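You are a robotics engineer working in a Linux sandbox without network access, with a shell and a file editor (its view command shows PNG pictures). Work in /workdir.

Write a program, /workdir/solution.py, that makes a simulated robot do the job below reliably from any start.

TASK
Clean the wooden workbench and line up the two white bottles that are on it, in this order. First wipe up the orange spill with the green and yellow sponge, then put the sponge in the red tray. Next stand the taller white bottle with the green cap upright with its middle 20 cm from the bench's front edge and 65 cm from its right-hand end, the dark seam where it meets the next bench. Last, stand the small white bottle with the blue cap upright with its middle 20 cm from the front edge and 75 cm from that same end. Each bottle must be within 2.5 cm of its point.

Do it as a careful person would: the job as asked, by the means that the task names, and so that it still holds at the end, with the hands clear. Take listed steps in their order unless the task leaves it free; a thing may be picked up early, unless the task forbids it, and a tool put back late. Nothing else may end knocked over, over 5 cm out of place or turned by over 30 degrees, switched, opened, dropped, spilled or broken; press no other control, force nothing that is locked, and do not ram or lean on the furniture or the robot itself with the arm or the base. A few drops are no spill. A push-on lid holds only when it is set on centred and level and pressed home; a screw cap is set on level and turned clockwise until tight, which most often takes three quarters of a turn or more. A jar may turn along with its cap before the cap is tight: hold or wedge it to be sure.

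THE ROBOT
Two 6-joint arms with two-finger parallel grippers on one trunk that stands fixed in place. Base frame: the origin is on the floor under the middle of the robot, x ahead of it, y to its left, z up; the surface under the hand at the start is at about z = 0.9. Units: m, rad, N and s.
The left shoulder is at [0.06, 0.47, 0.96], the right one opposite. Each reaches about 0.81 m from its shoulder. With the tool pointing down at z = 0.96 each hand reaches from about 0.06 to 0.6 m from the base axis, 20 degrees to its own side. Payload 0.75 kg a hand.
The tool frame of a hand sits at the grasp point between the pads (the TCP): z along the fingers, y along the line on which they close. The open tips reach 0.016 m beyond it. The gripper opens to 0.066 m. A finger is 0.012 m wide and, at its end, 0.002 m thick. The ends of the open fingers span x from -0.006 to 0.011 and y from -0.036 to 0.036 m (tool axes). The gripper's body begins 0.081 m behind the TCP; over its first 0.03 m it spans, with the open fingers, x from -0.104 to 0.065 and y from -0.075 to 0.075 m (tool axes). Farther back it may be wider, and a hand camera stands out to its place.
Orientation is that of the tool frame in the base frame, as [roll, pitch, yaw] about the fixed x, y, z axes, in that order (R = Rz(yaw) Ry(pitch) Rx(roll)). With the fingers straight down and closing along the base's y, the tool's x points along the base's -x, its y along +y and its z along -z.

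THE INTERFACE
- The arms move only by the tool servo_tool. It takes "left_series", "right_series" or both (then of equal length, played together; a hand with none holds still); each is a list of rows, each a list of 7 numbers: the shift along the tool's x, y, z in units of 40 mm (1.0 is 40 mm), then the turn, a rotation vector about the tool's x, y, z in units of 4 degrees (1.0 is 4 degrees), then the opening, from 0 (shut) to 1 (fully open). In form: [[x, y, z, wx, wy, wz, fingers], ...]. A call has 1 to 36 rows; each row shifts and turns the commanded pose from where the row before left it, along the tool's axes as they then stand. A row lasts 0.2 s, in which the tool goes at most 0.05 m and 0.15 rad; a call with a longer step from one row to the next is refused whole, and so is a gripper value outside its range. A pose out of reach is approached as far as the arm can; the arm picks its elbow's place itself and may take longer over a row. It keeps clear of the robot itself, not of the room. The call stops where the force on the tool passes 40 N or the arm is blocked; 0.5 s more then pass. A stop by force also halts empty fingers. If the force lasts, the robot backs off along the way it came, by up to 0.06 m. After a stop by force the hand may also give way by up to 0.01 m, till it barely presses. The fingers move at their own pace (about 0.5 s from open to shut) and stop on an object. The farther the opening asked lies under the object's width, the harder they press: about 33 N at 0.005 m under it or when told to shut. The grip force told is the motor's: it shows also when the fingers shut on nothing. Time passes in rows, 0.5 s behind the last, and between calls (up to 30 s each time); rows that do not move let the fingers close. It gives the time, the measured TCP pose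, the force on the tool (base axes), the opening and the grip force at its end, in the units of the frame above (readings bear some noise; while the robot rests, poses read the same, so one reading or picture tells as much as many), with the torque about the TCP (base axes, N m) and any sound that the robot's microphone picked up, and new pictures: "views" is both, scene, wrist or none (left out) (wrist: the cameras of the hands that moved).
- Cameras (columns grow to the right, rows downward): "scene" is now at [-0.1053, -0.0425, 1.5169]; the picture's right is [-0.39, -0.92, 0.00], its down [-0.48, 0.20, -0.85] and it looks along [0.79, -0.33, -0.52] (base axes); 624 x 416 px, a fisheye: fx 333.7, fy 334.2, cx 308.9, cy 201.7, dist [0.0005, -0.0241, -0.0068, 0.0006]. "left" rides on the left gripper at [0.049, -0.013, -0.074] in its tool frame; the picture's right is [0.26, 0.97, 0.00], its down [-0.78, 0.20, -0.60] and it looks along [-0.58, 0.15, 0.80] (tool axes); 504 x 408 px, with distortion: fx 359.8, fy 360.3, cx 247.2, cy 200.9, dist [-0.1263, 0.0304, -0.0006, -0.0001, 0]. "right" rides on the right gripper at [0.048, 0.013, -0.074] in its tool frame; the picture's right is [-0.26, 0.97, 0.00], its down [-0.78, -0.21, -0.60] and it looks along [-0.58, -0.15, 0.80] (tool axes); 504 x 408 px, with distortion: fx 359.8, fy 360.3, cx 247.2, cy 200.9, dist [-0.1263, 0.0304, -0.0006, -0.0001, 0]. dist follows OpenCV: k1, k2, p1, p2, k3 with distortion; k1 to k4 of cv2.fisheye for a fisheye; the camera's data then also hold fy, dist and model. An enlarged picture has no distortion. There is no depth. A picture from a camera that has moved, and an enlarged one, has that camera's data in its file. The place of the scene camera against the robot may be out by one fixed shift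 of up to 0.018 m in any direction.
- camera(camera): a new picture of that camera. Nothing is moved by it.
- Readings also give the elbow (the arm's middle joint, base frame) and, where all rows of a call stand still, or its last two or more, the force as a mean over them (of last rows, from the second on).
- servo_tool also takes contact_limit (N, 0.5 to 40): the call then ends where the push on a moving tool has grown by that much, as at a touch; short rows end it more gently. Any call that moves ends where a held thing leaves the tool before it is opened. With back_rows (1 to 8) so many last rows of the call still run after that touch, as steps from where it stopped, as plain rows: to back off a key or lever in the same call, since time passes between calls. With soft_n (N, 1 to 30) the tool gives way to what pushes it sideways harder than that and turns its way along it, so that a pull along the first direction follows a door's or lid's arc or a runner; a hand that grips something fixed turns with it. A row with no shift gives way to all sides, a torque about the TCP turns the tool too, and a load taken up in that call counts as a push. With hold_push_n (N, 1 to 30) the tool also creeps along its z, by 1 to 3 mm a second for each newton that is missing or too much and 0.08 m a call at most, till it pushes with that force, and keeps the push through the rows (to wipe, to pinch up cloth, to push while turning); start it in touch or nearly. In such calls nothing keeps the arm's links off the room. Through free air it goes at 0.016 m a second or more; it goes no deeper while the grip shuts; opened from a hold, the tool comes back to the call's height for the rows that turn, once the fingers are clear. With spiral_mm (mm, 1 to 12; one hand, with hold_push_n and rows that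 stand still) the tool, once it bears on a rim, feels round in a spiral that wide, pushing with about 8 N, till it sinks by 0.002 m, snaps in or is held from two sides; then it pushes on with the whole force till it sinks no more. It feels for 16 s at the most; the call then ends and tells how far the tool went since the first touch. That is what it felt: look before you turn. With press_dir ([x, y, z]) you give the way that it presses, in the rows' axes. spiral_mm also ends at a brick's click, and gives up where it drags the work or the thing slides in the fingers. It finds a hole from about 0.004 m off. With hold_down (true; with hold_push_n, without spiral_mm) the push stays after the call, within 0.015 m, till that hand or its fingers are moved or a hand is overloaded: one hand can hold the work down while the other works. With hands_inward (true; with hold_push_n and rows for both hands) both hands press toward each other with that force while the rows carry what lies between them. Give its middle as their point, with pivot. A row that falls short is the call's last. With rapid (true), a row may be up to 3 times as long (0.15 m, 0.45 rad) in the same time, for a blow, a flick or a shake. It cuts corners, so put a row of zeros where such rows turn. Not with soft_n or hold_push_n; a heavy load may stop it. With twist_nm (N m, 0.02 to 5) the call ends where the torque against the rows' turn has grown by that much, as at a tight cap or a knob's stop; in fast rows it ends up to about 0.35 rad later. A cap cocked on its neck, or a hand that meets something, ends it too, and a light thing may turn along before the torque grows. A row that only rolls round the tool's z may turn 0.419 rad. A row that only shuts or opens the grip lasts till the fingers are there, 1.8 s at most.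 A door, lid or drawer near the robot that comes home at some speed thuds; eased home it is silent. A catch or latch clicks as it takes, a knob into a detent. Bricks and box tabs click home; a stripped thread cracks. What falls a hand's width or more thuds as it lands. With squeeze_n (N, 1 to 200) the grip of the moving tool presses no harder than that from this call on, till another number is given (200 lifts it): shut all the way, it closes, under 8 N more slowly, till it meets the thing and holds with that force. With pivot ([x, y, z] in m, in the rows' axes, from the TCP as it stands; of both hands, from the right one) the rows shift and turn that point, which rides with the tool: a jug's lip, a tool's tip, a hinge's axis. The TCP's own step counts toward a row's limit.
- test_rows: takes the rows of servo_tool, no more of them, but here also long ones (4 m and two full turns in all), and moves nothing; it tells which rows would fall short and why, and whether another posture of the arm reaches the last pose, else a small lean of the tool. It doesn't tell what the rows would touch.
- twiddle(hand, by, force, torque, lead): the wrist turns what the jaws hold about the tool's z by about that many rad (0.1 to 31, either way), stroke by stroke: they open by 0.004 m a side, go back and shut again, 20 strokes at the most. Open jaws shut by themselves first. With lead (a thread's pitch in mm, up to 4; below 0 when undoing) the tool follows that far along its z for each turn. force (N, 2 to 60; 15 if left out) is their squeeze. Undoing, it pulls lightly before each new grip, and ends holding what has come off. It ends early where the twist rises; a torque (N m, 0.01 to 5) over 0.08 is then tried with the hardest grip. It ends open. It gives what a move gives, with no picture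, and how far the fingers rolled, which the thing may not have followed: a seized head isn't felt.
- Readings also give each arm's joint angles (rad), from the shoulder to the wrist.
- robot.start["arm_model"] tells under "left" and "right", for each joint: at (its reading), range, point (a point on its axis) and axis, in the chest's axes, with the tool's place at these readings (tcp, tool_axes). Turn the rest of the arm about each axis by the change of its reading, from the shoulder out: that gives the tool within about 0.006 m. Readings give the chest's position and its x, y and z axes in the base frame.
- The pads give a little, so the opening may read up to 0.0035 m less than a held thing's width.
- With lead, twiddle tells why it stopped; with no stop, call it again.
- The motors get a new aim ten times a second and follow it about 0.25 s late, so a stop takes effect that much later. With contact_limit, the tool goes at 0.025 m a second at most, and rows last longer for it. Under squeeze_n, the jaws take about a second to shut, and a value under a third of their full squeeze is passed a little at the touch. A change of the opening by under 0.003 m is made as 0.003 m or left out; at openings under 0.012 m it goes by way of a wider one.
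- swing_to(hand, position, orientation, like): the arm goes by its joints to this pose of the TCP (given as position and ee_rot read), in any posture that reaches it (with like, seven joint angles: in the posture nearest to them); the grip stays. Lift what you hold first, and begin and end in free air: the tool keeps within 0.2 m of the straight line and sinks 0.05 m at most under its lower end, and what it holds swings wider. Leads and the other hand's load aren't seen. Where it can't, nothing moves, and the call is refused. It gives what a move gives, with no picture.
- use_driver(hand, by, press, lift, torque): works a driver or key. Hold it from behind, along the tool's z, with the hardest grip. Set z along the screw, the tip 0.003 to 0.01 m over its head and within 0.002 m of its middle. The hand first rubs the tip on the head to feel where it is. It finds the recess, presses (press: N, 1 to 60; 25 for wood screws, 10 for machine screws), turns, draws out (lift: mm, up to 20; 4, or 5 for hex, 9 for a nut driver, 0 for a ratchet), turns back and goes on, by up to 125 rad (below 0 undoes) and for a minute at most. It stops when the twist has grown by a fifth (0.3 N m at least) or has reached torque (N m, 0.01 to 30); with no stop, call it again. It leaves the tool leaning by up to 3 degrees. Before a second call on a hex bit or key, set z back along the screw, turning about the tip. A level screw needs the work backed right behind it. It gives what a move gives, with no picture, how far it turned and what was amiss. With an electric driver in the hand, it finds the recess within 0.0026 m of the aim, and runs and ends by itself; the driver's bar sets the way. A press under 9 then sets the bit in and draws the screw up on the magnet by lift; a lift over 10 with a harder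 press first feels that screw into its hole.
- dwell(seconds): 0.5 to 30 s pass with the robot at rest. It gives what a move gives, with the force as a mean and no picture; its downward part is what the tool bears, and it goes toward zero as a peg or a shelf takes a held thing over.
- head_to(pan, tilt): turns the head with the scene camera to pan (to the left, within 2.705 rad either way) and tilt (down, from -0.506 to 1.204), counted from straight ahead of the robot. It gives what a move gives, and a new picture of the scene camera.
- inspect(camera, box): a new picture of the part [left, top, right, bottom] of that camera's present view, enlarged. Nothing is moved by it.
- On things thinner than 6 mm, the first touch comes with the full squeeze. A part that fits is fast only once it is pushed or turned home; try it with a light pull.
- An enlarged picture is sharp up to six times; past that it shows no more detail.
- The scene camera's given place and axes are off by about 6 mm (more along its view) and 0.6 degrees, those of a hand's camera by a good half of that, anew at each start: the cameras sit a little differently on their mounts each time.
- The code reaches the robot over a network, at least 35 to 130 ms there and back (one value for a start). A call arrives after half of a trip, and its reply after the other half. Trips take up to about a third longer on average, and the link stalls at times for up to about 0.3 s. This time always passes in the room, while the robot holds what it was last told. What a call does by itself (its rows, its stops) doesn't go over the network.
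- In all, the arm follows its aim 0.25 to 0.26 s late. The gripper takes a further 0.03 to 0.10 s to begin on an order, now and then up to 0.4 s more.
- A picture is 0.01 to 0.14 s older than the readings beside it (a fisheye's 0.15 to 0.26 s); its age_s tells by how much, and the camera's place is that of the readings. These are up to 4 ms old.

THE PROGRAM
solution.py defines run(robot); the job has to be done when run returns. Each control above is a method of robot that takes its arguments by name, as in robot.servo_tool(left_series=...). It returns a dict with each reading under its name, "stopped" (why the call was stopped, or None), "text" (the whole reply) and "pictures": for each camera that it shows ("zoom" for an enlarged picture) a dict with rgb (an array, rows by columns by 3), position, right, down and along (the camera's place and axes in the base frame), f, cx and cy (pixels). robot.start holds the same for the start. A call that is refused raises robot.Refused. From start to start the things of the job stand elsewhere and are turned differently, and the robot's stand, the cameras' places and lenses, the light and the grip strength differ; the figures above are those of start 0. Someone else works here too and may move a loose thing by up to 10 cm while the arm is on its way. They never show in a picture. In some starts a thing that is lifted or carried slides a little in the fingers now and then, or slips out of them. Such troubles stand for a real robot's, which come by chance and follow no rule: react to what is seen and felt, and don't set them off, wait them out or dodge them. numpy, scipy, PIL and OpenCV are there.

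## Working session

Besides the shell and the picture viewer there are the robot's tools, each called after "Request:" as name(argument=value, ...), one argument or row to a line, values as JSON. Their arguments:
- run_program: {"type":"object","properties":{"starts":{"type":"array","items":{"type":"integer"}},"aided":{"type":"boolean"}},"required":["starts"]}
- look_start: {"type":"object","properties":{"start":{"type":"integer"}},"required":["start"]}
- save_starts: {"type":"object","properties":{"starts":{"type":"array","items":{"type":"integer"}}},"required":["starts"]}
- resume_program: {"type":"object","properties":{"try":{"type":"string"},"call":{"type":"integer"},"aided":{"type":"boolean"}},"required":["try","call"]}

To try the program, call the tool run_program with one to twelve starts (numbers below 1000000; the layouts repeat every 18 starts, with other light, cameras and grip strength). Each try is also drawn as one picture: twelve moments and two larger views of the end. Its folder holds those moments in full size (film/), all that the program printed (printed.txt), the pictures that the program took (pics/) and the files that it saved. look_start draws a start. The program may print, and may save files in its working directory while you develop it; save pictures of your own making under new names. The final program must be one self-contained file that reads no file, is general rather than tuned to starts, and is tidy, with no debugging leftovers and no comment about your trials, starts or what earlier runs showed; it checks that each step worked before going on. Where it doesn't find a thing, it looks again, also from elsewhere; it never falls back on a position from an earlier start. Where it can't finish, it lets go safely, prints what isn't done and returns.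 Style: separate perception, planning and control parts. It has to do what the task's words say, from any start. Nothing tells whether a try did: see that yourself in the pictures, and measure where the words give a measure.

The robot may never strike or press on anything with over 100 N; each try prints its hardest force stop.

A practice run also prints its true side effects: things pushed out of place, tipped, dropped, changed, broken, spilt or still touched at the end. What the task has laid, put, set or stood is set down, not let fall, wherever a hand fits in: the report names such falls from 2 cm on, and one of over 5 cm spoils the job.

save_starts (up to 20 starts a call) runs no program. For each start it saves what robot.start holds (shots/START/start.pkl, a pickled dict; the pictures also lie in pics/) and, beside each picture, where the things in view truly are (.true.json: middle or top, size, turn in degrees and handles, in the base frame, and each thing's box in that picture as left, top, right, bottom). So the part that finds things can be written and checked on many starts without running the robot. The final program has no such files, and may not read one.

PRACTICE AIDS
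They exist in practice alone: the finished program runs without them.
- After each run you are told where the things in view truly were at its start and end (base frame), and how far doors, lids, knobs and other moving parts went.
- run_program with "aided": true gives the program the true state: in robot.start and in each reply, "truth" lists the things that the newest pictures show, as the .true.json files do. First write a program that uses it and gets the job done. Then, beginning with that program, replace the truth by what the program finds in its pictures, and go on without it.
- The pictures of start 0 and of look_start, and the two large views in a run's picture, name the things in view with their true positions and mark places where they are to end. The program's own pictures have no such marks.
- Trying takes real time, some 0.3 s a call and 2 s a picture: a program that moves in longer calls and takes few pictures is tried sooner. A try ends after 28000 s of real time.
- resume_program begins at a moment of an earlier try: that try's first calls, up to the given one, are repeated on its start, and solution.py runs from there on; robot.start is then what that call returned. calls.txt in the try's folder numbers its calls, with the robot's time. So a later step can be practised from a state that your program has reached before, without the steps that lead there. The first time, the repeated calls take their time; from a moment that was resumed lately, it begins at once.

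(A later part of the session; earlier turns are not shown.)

Request:
run_program(
  starts=[0,3,1],
  aided=true,
)

```text
start 0: the program ran to its end; ended at 145 s after 115 calls; force stops 0; side effects: none; picture: runs/010_start0/film.png
truly, at the start (base frame, m): sponge middle [0.308, -0.208, 0.916]; red tray middle [0.498, -0.268, 0.922], turned 81.0 degrees; tyre sealant bottle middle [0.475, 0.054, 0.965], turned -173.0 degrees; tyre bench top top [0.418, -0.03, 0.9], turned -90.0 degrees; thread lock bottle middle [0.338, 0.041, 0.945], turned -64.0 degrees; tube patch middle [0.35, -0.37, 0.901], turned 90.0 degrees; tube patch middle [0.37, -0.41, 0.901], turned 90.0 degrees; tube patch middle [0.35, -0.45, 0.901], turned 90.0 degrees; half-filled inner tube middle [0.45, -0.63, 0.915], turned 130.0 degrees; air hose middle [0.687, -0.007, 0.912]
truly, at the end (base frame, m): sponge middle [0.497, -0.277, 0.92]; red tray middle [0.498, -0.268, 0.922], turned 81.0 degrees; tyre sealant bottle middle [0.471, -0.133, 0.965], turned -163.0 degrees; tyre bench top top [0.418, -0.03, 0.9], turned -90.0 degrees; thread lock bottle middle [0.472, -0.031, 0.945], turned -78.0 degrees; tube patch middle [0.35, -0.45, 0.901], turned 90.0 degrees; tube patch middle [0.37, -0.41, 0.901], turned 90.0 degrees; scooter wheel middle [0.42, 0.57, 0.925], turned -70.0 degrees; tube patch middle [0.35, -0.37, 0.901], turned 90.0 degrees; half-filled inner tube middle [0.45, -0.63, 0.915], turned 130.0 degrees; rubber mallet middle [0.595, 0.27, 0.929], turned 90.0 degrees
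truly, parts that move: patch press start button slides from 0 (shut) to 3 (open) mm: -0 at the start, -0 to -0 on the way, -0 at the end; tyre inflator vent button slides from 0 (shut) to 3 (open) mm: -0 at the start, -0 to -0 on the way, -0 at the end; tyre inflator fill button slides from 0 (shut) to 3 (open) mm: -0 at the start, -0 to -0 on the way, -0 at the end; tyre inflator pressure dial turns from 0 (shut) to 120 (open) degrees: -0 at the start, -0 to -0 on the way, -0 at the end; bead breaker lever turns from 0 (shut) to 70 (open) degrees: -0 at the start, -0 to -0 on the way, -0 at the end
The job is done.

start 3: the program ran to its end; ended at 173 s after 150 calls; force stops 0; side effects: none; picture: runs/010_start3/film.png
truly, at the start (base frame, m): sponge middle [0.272, -0.16, 0.916]; red tray middle [0.446, -0.335, 0.922], turned -94.0 degrees; tyre sealant bottle middle [0.433, 0.192, 0.965], turned 91.0 degrees; tyre bench top top [0.368, 0.02, 0.9], turned -90.0 degrees; thread lock bottle middle [0.365, 0.185, 0.945], turned 148.0 degrees; tube patch middle [0.3, -0.32, 0.901], turned 90.0 degrees; tube patch middle [0.32, -0.36, 0.901], turned 90.0 degrees; tube patch middle [0.3, -0.4, 0.901], turned 90.0 degrees; air hose middle [0.637, 0.044, 0.912]; rubber mallet middle [0.545, 0.32, 0.929], turned 90.0 degrees
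truly, at the end (base frame, m): sponge middle [0.446, -0.351, 0.92]; red tray middle [0.444, -0.335, 0.922], turned -94.0 degrees; tyre sealant bottle middle [0.433, 0.192, 0.965], turned 91.0 degrees; tyre bench top top [0.368, 0.02, 0.9], turned -90.0 degrees; thread lock bottle middle [0.365, 0.185, 0.945], turned 148.0 degrees; rubber mallet middle [0.545, 0.32, 0.929], turned 90.0 degrees; half-filled inner tube middle [0.4, -0.58, 0.915], turned 130.0 degrees; air hose middle [0.637, 0.044, 0.912]; tube patch middle [0.3, -0.4, 0.901], turned 90.0 degrees; tube patch middle [0.32, -0.36, 0.901], turned 90.0 degrees; tube patch middle [0.3, -0.32, 0.901], turned 90.0 degrees; tyre inflator pressure dial middle [0.782, 0.12, 1.0], turned to -0.0 degrees (shut 0.0, open 120.0); compressor power switch middle [0.723, 0.416, 1.144], turned to -0.0 degrees (shut 0.0, open 50.0); tyre inflator fill button middle [0.78, 0.045, 0.991], slid to -0.0 (shut 0.0, open 0.003); patch press start button middle [0.593, -0.6, 0.93], slid to -0.0 (shut 0.0, open 0.003); tyre inflator vent button middle [0.78, -0.005, 0.991], slid to -0.0 (shut 0.0, open 0.003)
truly, parts that move: patch press start button slides from 0 (shut) to 3 (open) mm: -0 at the start, -0 to -0 on the way, -0 at the end; patch press power switch turns from 0 (shut) to 50 (open) degrees: -0 at the start, -0 to -0 on the way, -0 at the end; tyre inflator vent button slides from 0 (shut) to 3 (open) mm: -0 at the start, -0 to -0 on the way, -0 at the end; tyre inflator fill button slides from 0 (shut) to 3 (open) mm: -0 at the start, -0 to -0 on the way, -0 at the end; tyre inflator pressure dial turns from 0 (shut) to 120 (open) degrees: -0 at the start, -0 to -0 on the way, -0 at the end; bead breaker lever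 turns from 0 (shut) to 70 (open) degrees: -0 at the start, -0 to -0 on the way, -0 at the end; compressor power switch turns from 0 (shut) to 50 (open) degrees: -0 at the start, -0 to -0 on the way, -0 at the end; compressor drain valve turns from 0 (shut) to 90 (open) degrees: -0 at the start, -0 to -0 on the way, -0 at the end
Setback: something has been moved.
Setback: something has been moved.
Setback: something has been moved.
Setback: something has been moved.
Setback: something has been moved.
Setback: something has been moved.
Setback: something has been moved.
Setback: something has been moved.

start 1: the program ran to its end; ended at 187 s after 148 calls; force stops 0; side effects: none; picture: runs/010_start1/film.png
truly, at the start (base frame, m): sponge middle [0.261, 0.021, 0.916]; red tray middle [0.45, -0.18, 0.922], turned 90.0 degrees; tyre sealant bottle middle [0.428, 0.266, 0.965], turned -68.0 degrees; tyre bench top top [0.368, 0.12, 0.9], turned -90.0 degrees; thread lock bottle middle [0.323, 0.281, 0.945], turned -138.0 degrees; tube patch middle [0.3, -0.22, 0.901], turned 90.0 degrees; tube patch middle [0.32, -0.26, 0.901], turned 90.0 degrees; tube patch middle [0.3, -0.3, 0.901], turned 90.0 degrees; air hose middle [0.637, 0.143, 0.912]; rubber mallet middle [0.545, 0.42, 0.929], turned 90.0 degrees; half-filled inner tube middle [0.4, -0.48, 0.915], turned 130.0 degrees
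truly, at the end (base frame, m): sponge middle [0.456, -0.216, 0.92]; red tray middle [0.458, -0.191, 0.922], turned 88.0 degrees; tyre sealant bottle middle [0.422, 0.016, 0.965], turned -66.0 degrees; tyre bench top top [0.368, 0.12, 0.9], turned -90.0 degrees; thread lock bottle middle [0.424, 0.12, 0.945], turned -162.0 degrees; half-filled inner tube middle [0.4, -0.48, 0.915], turned 130.0 degrees; tube patch middle [0.3, -0.3, 0.901], turned 90.0 degrees; half-filled inner tube middle [0.36, -0.75, 0.915], turned 130.0 degrees; rubber mallet middle [0.545, 0.42, 0.929], turned 90.0 degrees; tube patch middle [0.32, -0.26, 0.901], turned 90.0 degrees; scooter wheel middle [0.37, 0.72, 0.925], turned -70.0 degrees; patch press power switch middle [0.58, -0.555, 0.924], turned to -0.0 degrees (shut 0.0, open 50.0); patch press start button middle [0.593, -0.5, 0.93], slid to -0.0 (shut 0.0, open 0.003); tube patch middle [0.3, -0.22, 0.901], turned 90.0 degrees
truly, parts that move: patch press power switch turns from 0 (shut) to 50 (open) degrees: -0 at the start, -0 to -0 on the way, -0 at the end; patch press start button slides from 0 (shut) to 3 (open) mm: -0 at the start, -0 to -0 on the way, -0 at the end; tyre inflator vent button slides from 0 (shut) to 3 (open) mm: -0 at the start, -0 to -0 on the way, -0 at the end; tyre inflator fill button slides from 0 (shut) to 3 (open) mm: -0 at the start, -0 to -0 on the way, -0 at the end; tyre inflator pressure dial turns from 0 (shut) to 120 (open) degrees: -0 at the start, -0 to -0 on the way, -0 at the end; bead breaker lever turns from 0 (shut) to 70 (open) degrees: -0 at the start, -0 to -0 on the way, -0 at the end; compressor power switch turns from 0 (shut) to 50 (open) degrees: -0 at the start, -0 to -0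 on the way, -0 at the end
Setback: the sponge slipped out of the hand.
The job is done.
```

```bash
cd /workdir && ls && wc -l src/*.py dev/*.py && cat src/a_geometry.py src/b_perception.py
```

```text
__pycache__
dev
pics
runs
shots
solution.py
src
start0
   202 src/a_geometry.py
   502 src/b_perception.py
   341 src/c_planning.py
   157 src/d_control.py
   245 src/e_job.py
    31 dev/common.py
  1447 dev/core.py
    35 dev/exp.py
    68 dev/exp2.py
    19 dev/exp_data.py
    77 dev/fitdeck.py
    15 dev/load.py
    69 dev/logwrap.py
     9 dev/mont.py
    30 dev/t1.py
    10 dev/t10.py
    23 dev/t2.py
    11 dev/t3.py
    19 dev/t4.py
    52 dev/t5.py
    22 dev/t6.py
    16 dev/t7.py
    15 dev/t8.py
    29 dev/t9.py
    45 dev/view.py
  3489 total
"""Wipe up the spill, put the sponge in the red tray and line up the two white bottles.

The file has five parts: geometry, perception, planning, control and the job itself.
Lengths are in metres, angles in radians, and poses in the robot's base frame.
"""
from dataclasses import dataclass, replace
from functools import cached_property, partial
from itertools import product

import cv2
import numpy as np
from scipy import ndimage
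from scipy.optimize import least_squares
from scipy.spatial import cKDTree
from scipy.spatial.transform import Rotation

BENCH_Z = 0.9
UP = np.array([0.0, 0.0, 1.0])


class Setback(Exception):
    """A step did not work out; it may be tried again after a new look."""


# ======================================================================================
# Geometry: poses and the shapes of the things
# ======================================================================================

def unit(vectors):
    return vectors / np.maximum(np.linalg.norm(vectors, axis=-1, keepdims=True), 1e-9)


def turn(rotation_vector):
    return Rotation.from_rotvec(rotation_vector).as_matrix()


def heading_of(vector):
    return np.arctan2(vector[1], vector[0])


def level_direction(heading):
    return np.array([np.cos(heading), np.sin(heading), 0.0])


def wrapped(angle):
    return (angle + np.pi) % (2 * np.pi) - np.pi


@dataclass(frozen=True, eq=False)
class Pose:
    position: np.ndarray
    axes: np.ndarray

    @staticmethod
    def level(position, heading=0.0):
        return Pose(np.asarray(position, float), turn(heading * UP))

    @staticmethod
    def motion(rotation_vector, shift, pivot):
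        """The motion that turns about the pivot and then shifts."""
        axes = turn(rotation_vector)
        return Pose(pivot - axes @ pivot + shift, axes)

    def __matmul__(self, other):
        return Pose(self.apply(other.position), self.axes @ other.axes)

    def apply(self, points):
        return np.asarray(points, float) @ self.axes.T + self.position

    def inverse(self):
        return Pose(-self.axes.T @ self.position, self.axes.T)

    def shifted(self, shift):
        return Pose(self.position + shift, self.axes)

    def rotation_to(self, other):
        return Rotation.from_matrix(other.axes @ self.axes.T).as_rotvec()

    def distance_to(self, other):
        return np.linalg.norm(other.position - self.position)

    def steps_to(self, other, length, angle):
        """Evenly spaced poses up to the other one, none further apart than given."""
        shift, rotation = other.position - self.position, self.rotation_to(other)
        count = int(np.ceil(max(np.linalg.norm(shift) / length, np.linalg.norm(rotation) / angle, 1)))
        return [Pose(self.position + shift * t, turn(rotation * t) @ self.axes)
                for t in np.arange(1, count + 1) / count]

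    @property
    def lean(self):
        """The angle between the pose's z axis and the vertical."""
        return np.arccos(np.clip(self.axes[2, 2], -1, 1))


IDENTITY = Pose.level((0, 0, 0))


def lathe(profile, count=32):
    """Rings of points about the z axis, one for each (radius, height)."""
    angles = np.linspace(0, 2 * np.pi, count, endpoint=False)
    return np.array([(r * np.cos(a), r * np.sin(a), z) for r, z in profile for a in angles])


def slab(length, width, corner, heights):
    """Rounded rectangles of points, one at each height."""
    points = []
    for quarter, (sx, sy) in enumerate(((1, 1), (-1, 1), (-1, -1), (1, -1))):
        for a in (quarter + np.linspace(0, 1, 5)) * np.pi / 2:
            x = sx * (length / 2 - corner) + corner * np.cos(a)
            y = sy * (width / 2 - corner) + corner * np.sin(a)
            points += [(x, y, z) for z in heights]
    return np.array(points)


def box_skin(low, high, spacing, walls_only=False):
    """Points all over the faces of a box."""
    ticks = [np.linspace(a, b, int(np.ceil((b - a) / spacing)) + 1) for a, b in zip(low, high)]
    points = np.stack(np.meshgrid(*ticks), -1).reshape(-1, 3)
    outermost = np.isclose(points, low) | np.isclose(points, high)
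    return points[outermost[:, :2 if walls_only else 3].any(axis=1)]


@dataclass(frozen=True, eq=False)
class Bottle:
    """A white bottle with a coloured cap. Its frame is at the foot, with z toward the cap."""
    name: str
    colour: str
    body: tuple
    cap: tuple
    grip_height: float

    @property
    def radius(self):
        return max(r for r, _ in self.body)

    @property
    def width(self):
        return 2 * self.radius

    @property
    def height(self):
        return self.cap[-1][1]

    def radius_at(self, height):
        radii, heights = np.transpose(self.body + self.cap)
        return np.interp(height, heights, radii)

    @cached_property
    def skin(self):
        heights = np.linspace(0, self.height, int(self.height / 0.007))
        return lathe(zip(self.radius_at(heights), heights), 16)

    def parts(self, colours):
        """The convex parts, each with the mask of the colours that it can have."""
        own = colours.mask(self.colour)
        return [(lathe(self.cap), own), (lathe(self.body), own | colours.mask("white"))]


class Sponge:
    """The frame is at the middle, with x along the length and z toward the green face."""
    name = "sponge"
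    size = np.array([0.095, 0.065, 0.032])
    skin = box_skin(-size / 2, size / 2, 0.008)
    green_layer = np.vstack([slab(0.095, 0.065, 0.008, (0.009, 0.015)), slab(0.093, 0.063, 0.007, (0.016,))])
    whole = slab(0.095, 0.065, 0.008, (-0.015, 0.015))

    def parts(self, colours):
        green = colours.mask("green")
        return [(self.green_layer, green), (self.whole, green | colours.mask("yellow"))]

    def extent(self, pose):
        """Its length, breadth and height as it lies."""
        on_edge = abs(pose.axes[2, 1]) > abs(pose.axes[2, 2])
        return self.size[[0, 2, 1]] if on_edge else self.size

    def laid(self, pose, point, heading):
        """Its pose when it lies on a point, with this heading and the same face down as now."""
        upward = pose.axes[2, 1:]
        roll = np.round(np.arctan2(*upward) / (np.pi / 2)) * np.pi / 2
        return Pose(point + self.extent(pose)[2] / 2 * UP, turn(heading * UP) @ turn((roll, 0, 0)))


class Tray:
    """The frame is under the middle, with x along the length."""
    name = "red tray"
    inside, height, floor = np.array([0.154, 0.124]), 0.045, 0.004
    skin = np.vstack([box_skin((-0.082, -0.067, 0), (0.082, 0.067, 0.045), 0.006, walls_only=True),
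                      box_skin((-0.077, -0.062, 0), (0.077, 0.062, 0.045), 0.006, walls_only=True)])
    whole = np.vstack([slab(0.165, 0.135, 0.008, (0.041, 0.045)), slab(0.158, 0.128, 0.008, (0.0,))])

    def parts(self, colours):
        return [(self.whole, colours.mask("red"))]


SPONGE, TRAY = Sponge(), Tray()
TALL_BOTTLE = Bottle("tall bottle", "green",
                     ((0.022, 0), (0.024, 0.003), (0.024, 0.087), (0.022, 0.092), (0.009, 0.104)),
                     ((0.011, 0.106), (0.003, 0.13)), grip_height=0.07)
SMALL_BOTTLE = Bottle("small bottle", "blue",
                      ((0.0145, 0), (0.016, 0.002), (0.016, 0.059), (0.0145, 0.063), (0.009, 0.071)),
                      ((0.011, 0.073), (0.003, 0.09)), grip_height=0.045)
BOTTLES = (TALL_BOTTLE, SMALL_BOTTLE)


# ======================================================================================
# Perception: pictures, colours and fitting shapes to them
# ======================================================================================

WOOD_RGB = np.array([0.70, 0.565, 0.36])
WOOD_HUE = 36.2


class Colours:
    """The colour classes of a picture, white-balanced on the bench's wood."""

    def __init__(self, rgb):
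        image = cv2.GaussianBlur(rgb.astype(np.float32) / 255, (0, 0), 0.8)
        hue, saturation, value = cv2.split(cv2.cvtColor(image, cv2.COLOR_RGB2HSV))
        wood = (abs(hue - WOOD_HUE) < 9) & (abs(saturation - 0.48) < 0.17) & (value > 0.35)
        if wood.mean() > 0.02:
            image *= (WOOD_RGB / np.median(image[wood], axis=0)).astype(np.float32)
        self.hue, self.saturation, self.value = cv2.split(cv2.cvtColor(image, cv2.COLOR_RGB2HSV))

    def mask(self, name):
        hue, saturation, value = self.hue, self.saturation, self.value
        if name == "dark":
            return value < 0.25
        if name == "white":
            return (saturation < 0.33) & (value > 0.36)
        middle, spread, least_saturation, least_value = {
            "green": (128, 50, 0.25, 0.10), "blue": (220, 28, 0.35, 0.15), "red": (0, 20, 0.55, 0.12),
            "yellow": (57, 14.5, 0.45, 0.3), "wood": (35, 7.5, 0.3, 0.28)}[name]
        return ((abs((hue - middle + 180) % 360 - 180) < spread)
                & (saturation > least_saturation) & (value > least_value))


class View:
    """A picture with its lens and the pose of its camera (x right, y down, z along)."""

    def __init__(self, picture, camera=None):
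        self.rgb = np.ascontiguousarray(picture["rgb"])
        axes = np.transpose([picture["right"], picture["down"], picture["along"]])
        self.camera = camera or Pose(np.array(picture["position"], float),
                                     Rotation.from_matrix(axes).as_matrix())
        self.focal = np.array([picture["f"], picture.get("fy", picture["f"])], float)
        self.centre = np.array([picture["cx"], picture["cy"]], float)
        self.size = np.array(self.rgb.shape[1::-1])
        self.lens, self.distortion = picture.get("model"), picture.get("dist")

    @cached_property
    def colours(self):
        return Colours(self.rgb)

    def _distorted(self, r):
        k = self.distortion
        if self.lens == "fisheye":
            a = np.arctan(r)
            return a * (1 + k[0] * a**2 + k[1] * a**4 + k[2] * a**6 + k[3] * a**8)
        if self.lens == "radial":
            return r * (1 + k[0] * r**2 + k[1] * r**4 + k[4] * r**6)
        return r

    def _flat(self, points):
        local = (np.asarray(points, float) - self.camera.position) @ self.camera.axes
        return local[..., :2] / np.maximum(local[..., 2:], 0.005)

    def project(self, points):
        flat = self._flat(points)
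        radius = np.linalg.norm(flat, axis=-1, keepdims=True)
        return unit(flat) * self._distorted(radius) * self.focal + self.centre

    def rays(self, pixels):
        bent = (np.asarray(pixels, float) - self.centre) / self.focal
        radius = np.linalg.norm(bent, axis=-1, keepdims=True)
        table = np.tan(np.linspace(0, 1.25, 2000))
        flat = unit(bent) * np.interp(radius, self._distorted(table), table)
        return unit(np.concatenate([flat, np.ones_like(radius)], -1) @ self.camera.axes.T)

    def on_level(self, pixels, z):
        return meet_level(self.camera.position, self.rays(pixels), z)

    def sample(self, image, points):
        """The image's values where the points show; NaN outside the picture."""
        return sample_pixels(image, self.project(points))

    def outline(self, solid, spacing=0.0015):
        """Points along the outline of a convex solid, and their outward normals in the picture."""
        corners = solid[cv2.convexHull(self._flat(solid).astype(np.float32), returnPoints=False)[:, 0]]
        edges = np.roll(corners, -1, axis=0) - corners
        lengths = np.maximum(np.linalg.norm(edges, axis=1), 1e-9)
        ends = np.cumsum(lengths)
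        along = np.arange(spacing / 2, ends[-1], spacing)
        index = np.searchsorted(ends, along)
        points = corners[index] + edges[index] * (1 - (ends[index] - along) / lengths[index])[:, None]
        tangents = unit(self.project(points + 1e-4 * unit(edges[index])) - self.project(points))
        return points, np.stack([tangents[:, 1], -tangents[:, 0]], axis=1)

    def silhouette(self, solid):
        mask = np.zeros(self.rgb.shape[:2], np.uint8)
        pixels = np.clip(self.project(self.outline(solid, 0.003)[0]), -2000, 3000)
        cv2.fillPoly(mask, [np.round(pixels * 8).astype(np.int32)], 1, shift=3)
        return mask > 0


def meet_level(origin, rays, z):
    return origin + rays * (z - origin[2]) / rays[..., 2:]


def sample_pixels(image, pixels):
    if image.ndim == 3:
        return np.stack([sample_pixels(image[..., c], pixels) for c in range(image.shape[2])], -1)
    return ndimage.map_coordinates(image.astype(np.float32), [pixels[..., 1], pixels[..., 0]],
                                   order=1, cval=np.nan)


def morph(mask, operation, size):
    kernel = cv2.getStructuringElement(cv2.MORPH_ELLIPSE, (size, size))
    return cv2.morphologyEx(mask.astype(np.uint8), operation, kernel) > 0


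def blobs(mask, least_area):
    count, labels, stats, _ = cv2.connectedComponentsWithStats(mask.astype(np.uint8))
    return [labels == i for i in range(1, count) if stats[i, cv2.CC_STAT_AREA] >= least_area]


def pixels_of(mask):
    return np.argwhere(mask)[:, ::-1].astype(float)


def overlap(a, b):
    return (a & b).sum() / max((a | b).sum(), 1)


def match_edges(view, solid, image, reach):
    """Pairs points of a solid's outline with the nearest places where a mask ends or colours change.

    Returns the points, their normals, the matched pixels, and how many points were in sight.
    """
    points, normals = view.outline(solid)
    pixels = view.project(points)
    offsets = np.arange(-reach - 6, reach + 7)
    profiles = sample_pixels(image, pixels[:, None] + offsets[:, None] * normals[:, None])
    edge = ndimage.correlate1d(profiles, np.array([1, 1, 1, 0, -1, -1, -1]) / 3, axis=1)
    if image.ndim == 3:
        edge = np.sqrt(np.linalg.norm(edge, axis=2) / 60)
    in_sight = np.isfinite(edge[:, reach + 6])
    edge = np.nan_to_num(edge).clip(0)
    peak = (edge * (1 - 0.4 * abs(offsets) / reach) * (abs(offsets) <= reach)).argmax(axis=1)
    rows = np.flatnonzero(in_sight & (edge[np.arange(len(peak)), peak] > 0.6))
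    window = peak[rows, None] + np.arange(-3, 4)
    weights = edge[rows[:, None], window] ** 2
    offset = (weights * offsets[window]).sum(axis=1) / weights.sum(axis=1)
    return points[rows], normals[rows], pixels[rows] + offset[:, None] * normals[rows], in_sight.sum()


def fit_pose(view, parts, pose, pivot, turn_spread, shift_spread, reaches=(12, 6, 3, 3), hidden=None):
    """Moves a thing till the outline of each part lies on the edges of that part's image.

    The spreads say how far it may be expected to turn about the pivot and to shift, by axis.
< truncated lines 395-448 >
...rt of the line.
    """
    start, end, across = np.array([start, end, across], float)
    length, step, slack = np.linalg.norm(end - start), 0.001, 4
    along, offsets = np.linspace(0, 1, int(length / 0.004)), np.arange(-reach, reach, step)
    points = start + along[:, None, None] * (end - start) + offsets[:, None] * across
    response = np.nan_to_num(respond(view.sample(image, points)))
    capped = np.minimum(response, np.percentile(response.max(axis=1), 50))

    def sheared(slant):
        return np.round(slant * length * (along - 0.5) / step).astype(int)

    def sums(slant):
        columns = np.arange(len(offsets)) + sheared(slant)[:, None]
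        return np.take_along_axis(capped, columns.clip(0, len(offsets) - 1), axis=1).sum(axis=0)

    slant = max(np.arange(-most_slant, most_slant, 0.002), key=lambda s: sums(s).max())
    found, strengths = [], []
    for row, column in enumerate(sums(slant).argmax() + sheared(slant)):
        if slack <= column < len(offsets) - slack:
            peak = column - slack + response[row, column - slack:column + slack + 1].argmax()
            if abs(peak - column) < slack:
                before, top, after = response[row, peak - 1:peak + 2]
                fraction = 0.5 * (before - after) / min(before - 2 * top + after, -1e-9)
                found.append(points[row, peak] + fraction * step * across)
                strengths.append(top)
    if len(found) < 0.25 * len(along):
        return None
    return np.array(found)[np.array(strengths) > 0.3 * np.percentile(strengths, 80)]


def calibrate_on_deck(view):
    """The head camera's true pose, from the outline of the robot's own deck; None if that fails."""
    given, spread = view.camera, np.array([0.012] * 3 + [0.014] * 3)
    back, front, side = DECK_BACK + 0.02, DECK_FRONT - 0.01, DECK_SIDE - 0.02
    edges = [((back, DECK_SIDE), (front, DECK_SIDE), 1), ((back, -DECK_SIDE), (front, -DECK_SIDE), 1),
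             ((DECK_BACK, -side), (DECK_BACK, side), 0), ((DECK_FRONT, -side), (DECK_FRONT, side), 0)]
    state = np.zeros(6)

    def camera(x):
        return Pose.motion(x[:3] * spread[:3], x[3:] * spread[3:], given.position) @ given

    def misfits(x, sightings):
        pose = camera(x)
        return [meet_level(pose.position, rays @ pose.axes.T, DECK_Z)[:, axis] - value
                for rays, axis, value in sightings]

    for count, reach in ((3, 0.06), (4, 0.012)):
        sightings = []
        for start, end, axis in edges[:count]:
            points = trace_line(view, view.rgb, (*start, DECK_Z), (*end, DECK_Z), np.eye(3)[axis],
                                reach, colour_step)
            if points is None:
                return None
            sightings.append((unit(points - view.camera.position) @ view.camera.axes, axis, start[axis]))
        state = least_squares(
            lambda x: np.concatenate([m * 1000 * np.sqrt(20 / len(m)) for m in misfits(x, sightings)] + [0.5 * x]),
            state, loss="soft_l1", f_scale=0.4).x
        view.camera = camera(state)
    worst = max(np.median(abs(m)) for m in misfits(state, sightings))
    return view.camera if worst < 0.0015 and abs(state).max() < 4 else None


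def line_through(points):
    """The middle and the direction of a level line through points, ignoring strays."""
    dx, dy, x, y = cv2.fitLine(points[:, :2].astype(np.float32) * 1000, cv2.DIST_HUBER, 1.0, 0.01, 1e-4).ravel()
    return np.array([x / 1000, y / 1000, BENCH_Z]), np.array([dx, dy, 0.0])


def find_bench_front(view):
    """A pose on the line where the bench's wood ends toward the robot: x inward, y to the left."""
    points = trace_line(view, view.colours.mask("wood"), (0.28, -0.5, BENCH_Z), (0.28, 0.4, BENCH_Z),
                        (1, 0, 0), 0.14, rising_step, most_slant=0.15)
    if points is None or len(points) < 100:
        return None
    middle, direction = line_through(points)
    return Pose.level(middle, heading_of(direction * np.sign(direction[1])) - np.pi / 2)


def find_bench_corner(view, front):
    """The top's front right corner (x inward, y to the left), where the seam bends down the front face."""
    inward, left = front.axes[:, 0], front.axes[:, 1]
    start = front.position + (-0.72 - front.position[1]) * left + 0.04 * inward
    value = view.colours.value
    points = trace_line(view, value, start, start + 0.25 * inward, left, 0.27, dark_line, most_slant=0.03)
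    if points is None or len(points) < 40:
        return None
    seam = front.inverse().apply(points)[:, 1]
    seam = np.polyval(np.polyfit(front.inverse().apply(points)[:, 0], seam, 1), 0.02)
    insets, depths = np.arange(-0.02, 0.07, 0.001), np.arange(0.003, 0.022, 0.002)
    face = front.apply([[(inset, seam, -depth) for inset in insets] for depth in depths])
    darkness = np.nan_to_num(dark_line(view.sample(value, face))).mean(axis=0)
    if darkness.max() < 0.08:
        return None
    return front @ Pose.level((insets[darkness.argmax()], seam + 0.0035, 0))


# ---- The things on the bench ------------------------------------------------------------------

FLAT_TURNS, FLAT_SHIFTS = (1e-4, 1e-4, 0.3), (0.02, 0.02, 1e-5)


def within_work_area(points):
    return (points[..., 0] > 0.17) & (points[..., 0] < 0.72) & (abs(points[..., 1]) < 0.58)


def axes_along(direction):
    """Axes with z along the direction and y level."""
    if abs(direction[2]) > 0.999:
        return np.eye(3)
    sideways = unit(np.cross(UP, direction))
    return np.stack([np.cross(sideways, direction), sideways, direction], axis=1)


def silhouettes(view, places, margin):
    covered = np.zeros(view.rgb.shape[:2], bool)
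    for thing, pose in places.items():
        covered |= view.silhouette(pose.apply(thing.skin))
    return morph(covered, cv2.MORPH_DILATE, 2 * margin + 1)


def arm_mask(view, balls):
    """The black pixels near the balls (x, y, z, radius) that stand for the arms."""
    near = np.zeros(view.rgb.shape[:2], np.uint8)
    depths = (balls[:, :3] - view.camera.position) @ view.camera.axes[:, 2]
    for pixel, radius, depth in zip(view.project(balls[:, :3]), balls[:, 3], depths):
        if depth > 0.15:
            cv2.circle(near, (int(pixel[0]), int(pixel[1])), int((radius + 0.02) * view.focal[0] / depth), 1, -1)
    return morph(view.colours.mask("dark") & (near > 0), cv2.MORPH_DILATE, 7)


def refit(view, thing, pose, hidden, reaches=(12, 6, 3, 3)):
    """Slides and turns a thing on the bench till it matches the view."""
    return fit_pose(view, thing.parts(view.colours), pose, pose.position, FLAT_TURNS, FLAT_SHIFTS, reaches, hidden)


def bottle_likeness(view, bottle, feet, directions, own, white):
    """How well bottles with these feet and axes would match the masks of their colours, from 0 to 1."""
    sideways = unit(np.cross(directions, feet - view.camera.position))
    either = np.maximum(own, white)

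    def share(mask, heights, sides, margin=0.0):
        marks = np.array([(h, s * (bottle.radius_at(h) + margin)) for h in heights for s in sides])
        points = feet[:, None] + marks[:, :1] * directions[:, None] + marks[:, 1:] * sideways[:, None]
        seen = view.sample(mask, points)
        return (np.nansum(seen, axis=1) + 0.25) / (np.isfinite(seen).sum(axis=1) + 0.5)

    cap = np.linspace(bottle.cap[0][1] + 0.002, bottle.height - 0.004, 3)
    shoulder = bottle.body[2][1]
    trunk = np.linspace(0.004, shoulder, 6)
    return (share(own, cap, (-0.5, 0, 0.5)) * share(either, trunk, (-0.75, 0, 0.75))
            * share(white, (shoulder - 0.004, shoulder), (-0.75, 0.75))
            * (1 - 0.7 * share(own, cap, (-1, 1), 0.005)) * (1 - 0.7 * share(either, trunk, (-1, 1), 0.005)))


def find_bottle(view, bottle, hidden):
    """The pose of a standing or lying bottle, or None."""
    own, white = (np.where(hidden, np.nan, view.colours.mask(name)) for name in (bottle.colour, "white"))
    pixels = pixels_of(own > 0)
    pixels = pixels[::len(pixels) // 3000 + 1]
    cap_height = (bottle.cap[0][1] + bottle.height) / 2
    best = (0.0, None)
    for direction in [UP] + [level_direction(a) for a in np.radians(np.arange(0, 360, 10))]:
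        standing = direction is UP
        caps = view.on_level(pixels, BENCH_Z + (cap_height if standing else bottle.radius))
        feet = caps[within_work_area(caps)] - cap_height * direction
        feet = feet if standing else feet[view.sample(white, feet + bottle.body[2][1] * direction) > 0.5]
        if len(feet):
            likeness = bottle_likeness(view, bottle, feet, np.tile(direction, (len(feet), 1)), own, white)
            score = likeness.max() * (1.0 if standing else 0.85)
            if score > best[0]:
                best = (score, Pose(feet[likeness.argmax()], axes_along(direction)))
    score, pose = best
    return refit(view, bottle, pose, hidden, (5, 3, 3))[0] if score > 0.3 else None


def find_box(view, thing, rests, hidden):
    """The pose of the tray or the sponge, which lies on the bench in one of the given ways; or None."""
    parts = thing.parts(view.colours)
    masks = [morph(mask & ~hidden, cv2.MORPH_OPEN, 3) for _, mask in parts]

    def match(pose, near):
        return min(overlap(view.silhouette(pose.apply(solid)) & ~hidden, mask & near)
                   for (solid, _), mask in zip(parts, masks))

    least_area = (0.03 * view.focal[0] / np.linalg.norm(view.camera.position - (0.4, 0, BENCH_Z))) ** 2
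    best = (0.0, None)
    for blob in blobs(morph(masks[-1], cv2.MORPH_CLOSE, 7), least_area):
        middle = view.on_level(pixels_of(blob).mean(axis=0), BENCH_Z + 0.02)
        if within_work_area(middle) and (blob & masks[0]).any():
            guesses = [Pose.level((*middle[:2], BENCH_Z), a) @ rest
                       for rest in rests for a in np.radians(np.arange(0, 180, 15))]
            guesses.sort(key=lambda guess: -match(guess, blob))
            for guess in guesses[:3] if match(guesses[0], blob) > 0.25 else []:
                pose = refit(view, thing, guess, hidden)[0]
                near = blob | view.silhouette(pose.apply(thing.whole))
                best = max(best, (match(pose, near), pose), key=lambda scored: scored[0])
    return best[1] if best[0] > 0.55 else None


def find_thing(view, thing, hidden):
    if thing is TRAY:
        return find_box(view, TRAY, [IDENTITY], hidden)
    if thing is SPONGE:
        rolled = [Pose(np.zeros(3), turn((quarter * np.pi / 2, 0, 0))) for quarter in range(4)]
        return find_box(view, SPONGE, [SPONGE.laid(pose, np.zeros(3), 0) for pose in rolled], hidden)
    return find_bottle(view, thing, hidden)


def has_left(view, thing, pose):
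    """Whether bare bench shows where the thing should be."""
    solid = pose.apply(thing.skin)
    margin = 0.005 * view.focal[0] / np.linalg.norm(pose.position - view.camera.position)
    inside = morph(view.silhouette(solid), cv2.MORPH_ERODE, 2 * int(margin) + 1)
    return (view.colours.mask("wood") & inside).sum() > 0.08 * inside.sum()


def bench_grid(low, high, spacing):
    ticks = [np.arange(a, b, spacing) for a, b in zip(low, high)]
    return np.stack(np.meshgrid(*ticks, [BENCH_Z], indexing="ij"), -1)[:, :, 0]


def find_spill(view, corner, least_area):
    """Points all over the patches that are both redder and more saturated than the wood."""
    colours, spacing = view.colours, 0.002
    bare = morph(colours.mask("wood"), cv2.MORPH_ERODE, 7)
    orange = (cv2.medianBlur(colours.hue, 5) < WOOD_HUE - 1.8) & (cv2.medianBlur(colours.saturation, 5) > 0.55)
    grid = bench_grid((corner.position[0] + 0.01, -0.58), (0.72, 0.58), spacing)
    patches = blobs(view.sample(orange & bare, grid) > 0.5, least_area / spacing**2)
    return [grid[patch] for patch in sorted(patches, key=np.sum, reverse=True)]


def find_clutter(view, corner, places):
    """Points over the places where something other than the job's things covers the wood."""
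    grid = bench_grid((corner.position[0] + 0.02, -0.58), (0.72, 0.58), 0.005)
    other = ~view.colours.mask("wood") & ~silhouettes(view, places, 6)
    return grid[morph(view.sample(other, grid) > 0.5, cv2.MORPH_OPEN, 8)] + 0.03 * UP


# ---- The things, seen from a hand ------------------------------------------------------------

FULL_GAP = 0.066


def finger_solid(side, gap, base=-0.02):
    """A finger from its tip back to z = base, in the tool frame."""
    share = (0.016 - base) / 0.036
    ends = [(0.016, -0.0012, 0.0085, 0.001),
            (base, -0.0012 - 0.0066 * share, 0.0085 + 0.0083 * share, 0.001 + 0.0125 * share)]
    return np.array([(x, side * (gap / 2 + y), z) for z, x0, x1, thickness in ends
                     for x in (x0, x1) for y in (0, thickness)])


def calibrate_on_fingers(view, gap):
    """The hand camera's true pose in the tool frame, from a view given in that frame; or None."""
    parts = [(finger_solid(side, gap), view.colours.mask("dark")) for side in (-1, 1)]
    seen, support = fit_pose(view, parts, IDENTITY, view.camera.position, 0.005, 0.004, (30, 15, 6, 3, 3))
    return seen.inverse() @ view.camera if support > 0.45 else None


def finger_mask(view, hand, gap):
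    fingers = [view.silhouette(hand.apply(finger_solid(side, gap, base=-0.04))) for side in (-1, 1)]
    return morph(fingers[0] | fingers[1], cv2.MORPH_DILATE, 7)


def search_near(view, parts, pose, hidden, reach=0.03):
    """Shifts a thing by up to reach to where it best covers its colours."""
    marks = []
    for solid, mask in parts:
        points, _ = view.outline(pose.apply(solid), 0.004)
        outward = unit(points - points.mean(axis=0))
        image = np.where(hidden, np.nan, mask)
        marks += [(image, points - 0.003 * outward, 1), (image, points + 0.004 * outward, -1)]
    ticks = np.arange(-reach, reach + 0.001, 0.003)
    shifts = np.array(list(product(ticks, ticks, (-0.012, 0, 0.012)))) @ view.camera.axes.T
    scores = -0.1 * np.linalg.norm(shifts, axis=1) / reach
    for image, points, sign in marks:
        seen = view.sample(image, points + shifts[:, None])
        scores += sign * (np.nansum(seen, axis=1) + 2) / (np.isfinite(seen).sum(axis=1) + 4) / len(parts)
    return pose.shifted(shifts[scores.argmax()])


def sight_from_hand(view, thing, expected, hand, gap, search=True):
    """Where a hand's camera sees a thing that should be near the expected pose, or None."""
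    parts, hidden = thing.parts(view.colours), finger_mask(view, hand, gap)
    guess = search_near(view, parts, expected, hidden) if search else expected
    seen, support = fit_pose(view, parts[:1], guess, guess.position, 0.04, 0.008, (24, 16, 8, 4, 3), hidden)
    if support > 0.3 and thing in BOTTLES:
        # Shaded white is hard to tell from wood by its colour, so the body is matched by contrast.
        parts = [parts[0], (parts[1][0], view.rgb)]
        seen, support = fit_pose(view, parts, seen, seen.position, 0.04, 0.004, (14, 8, 4, 3), hidden)
    return seen if support > 0.45 else None
```

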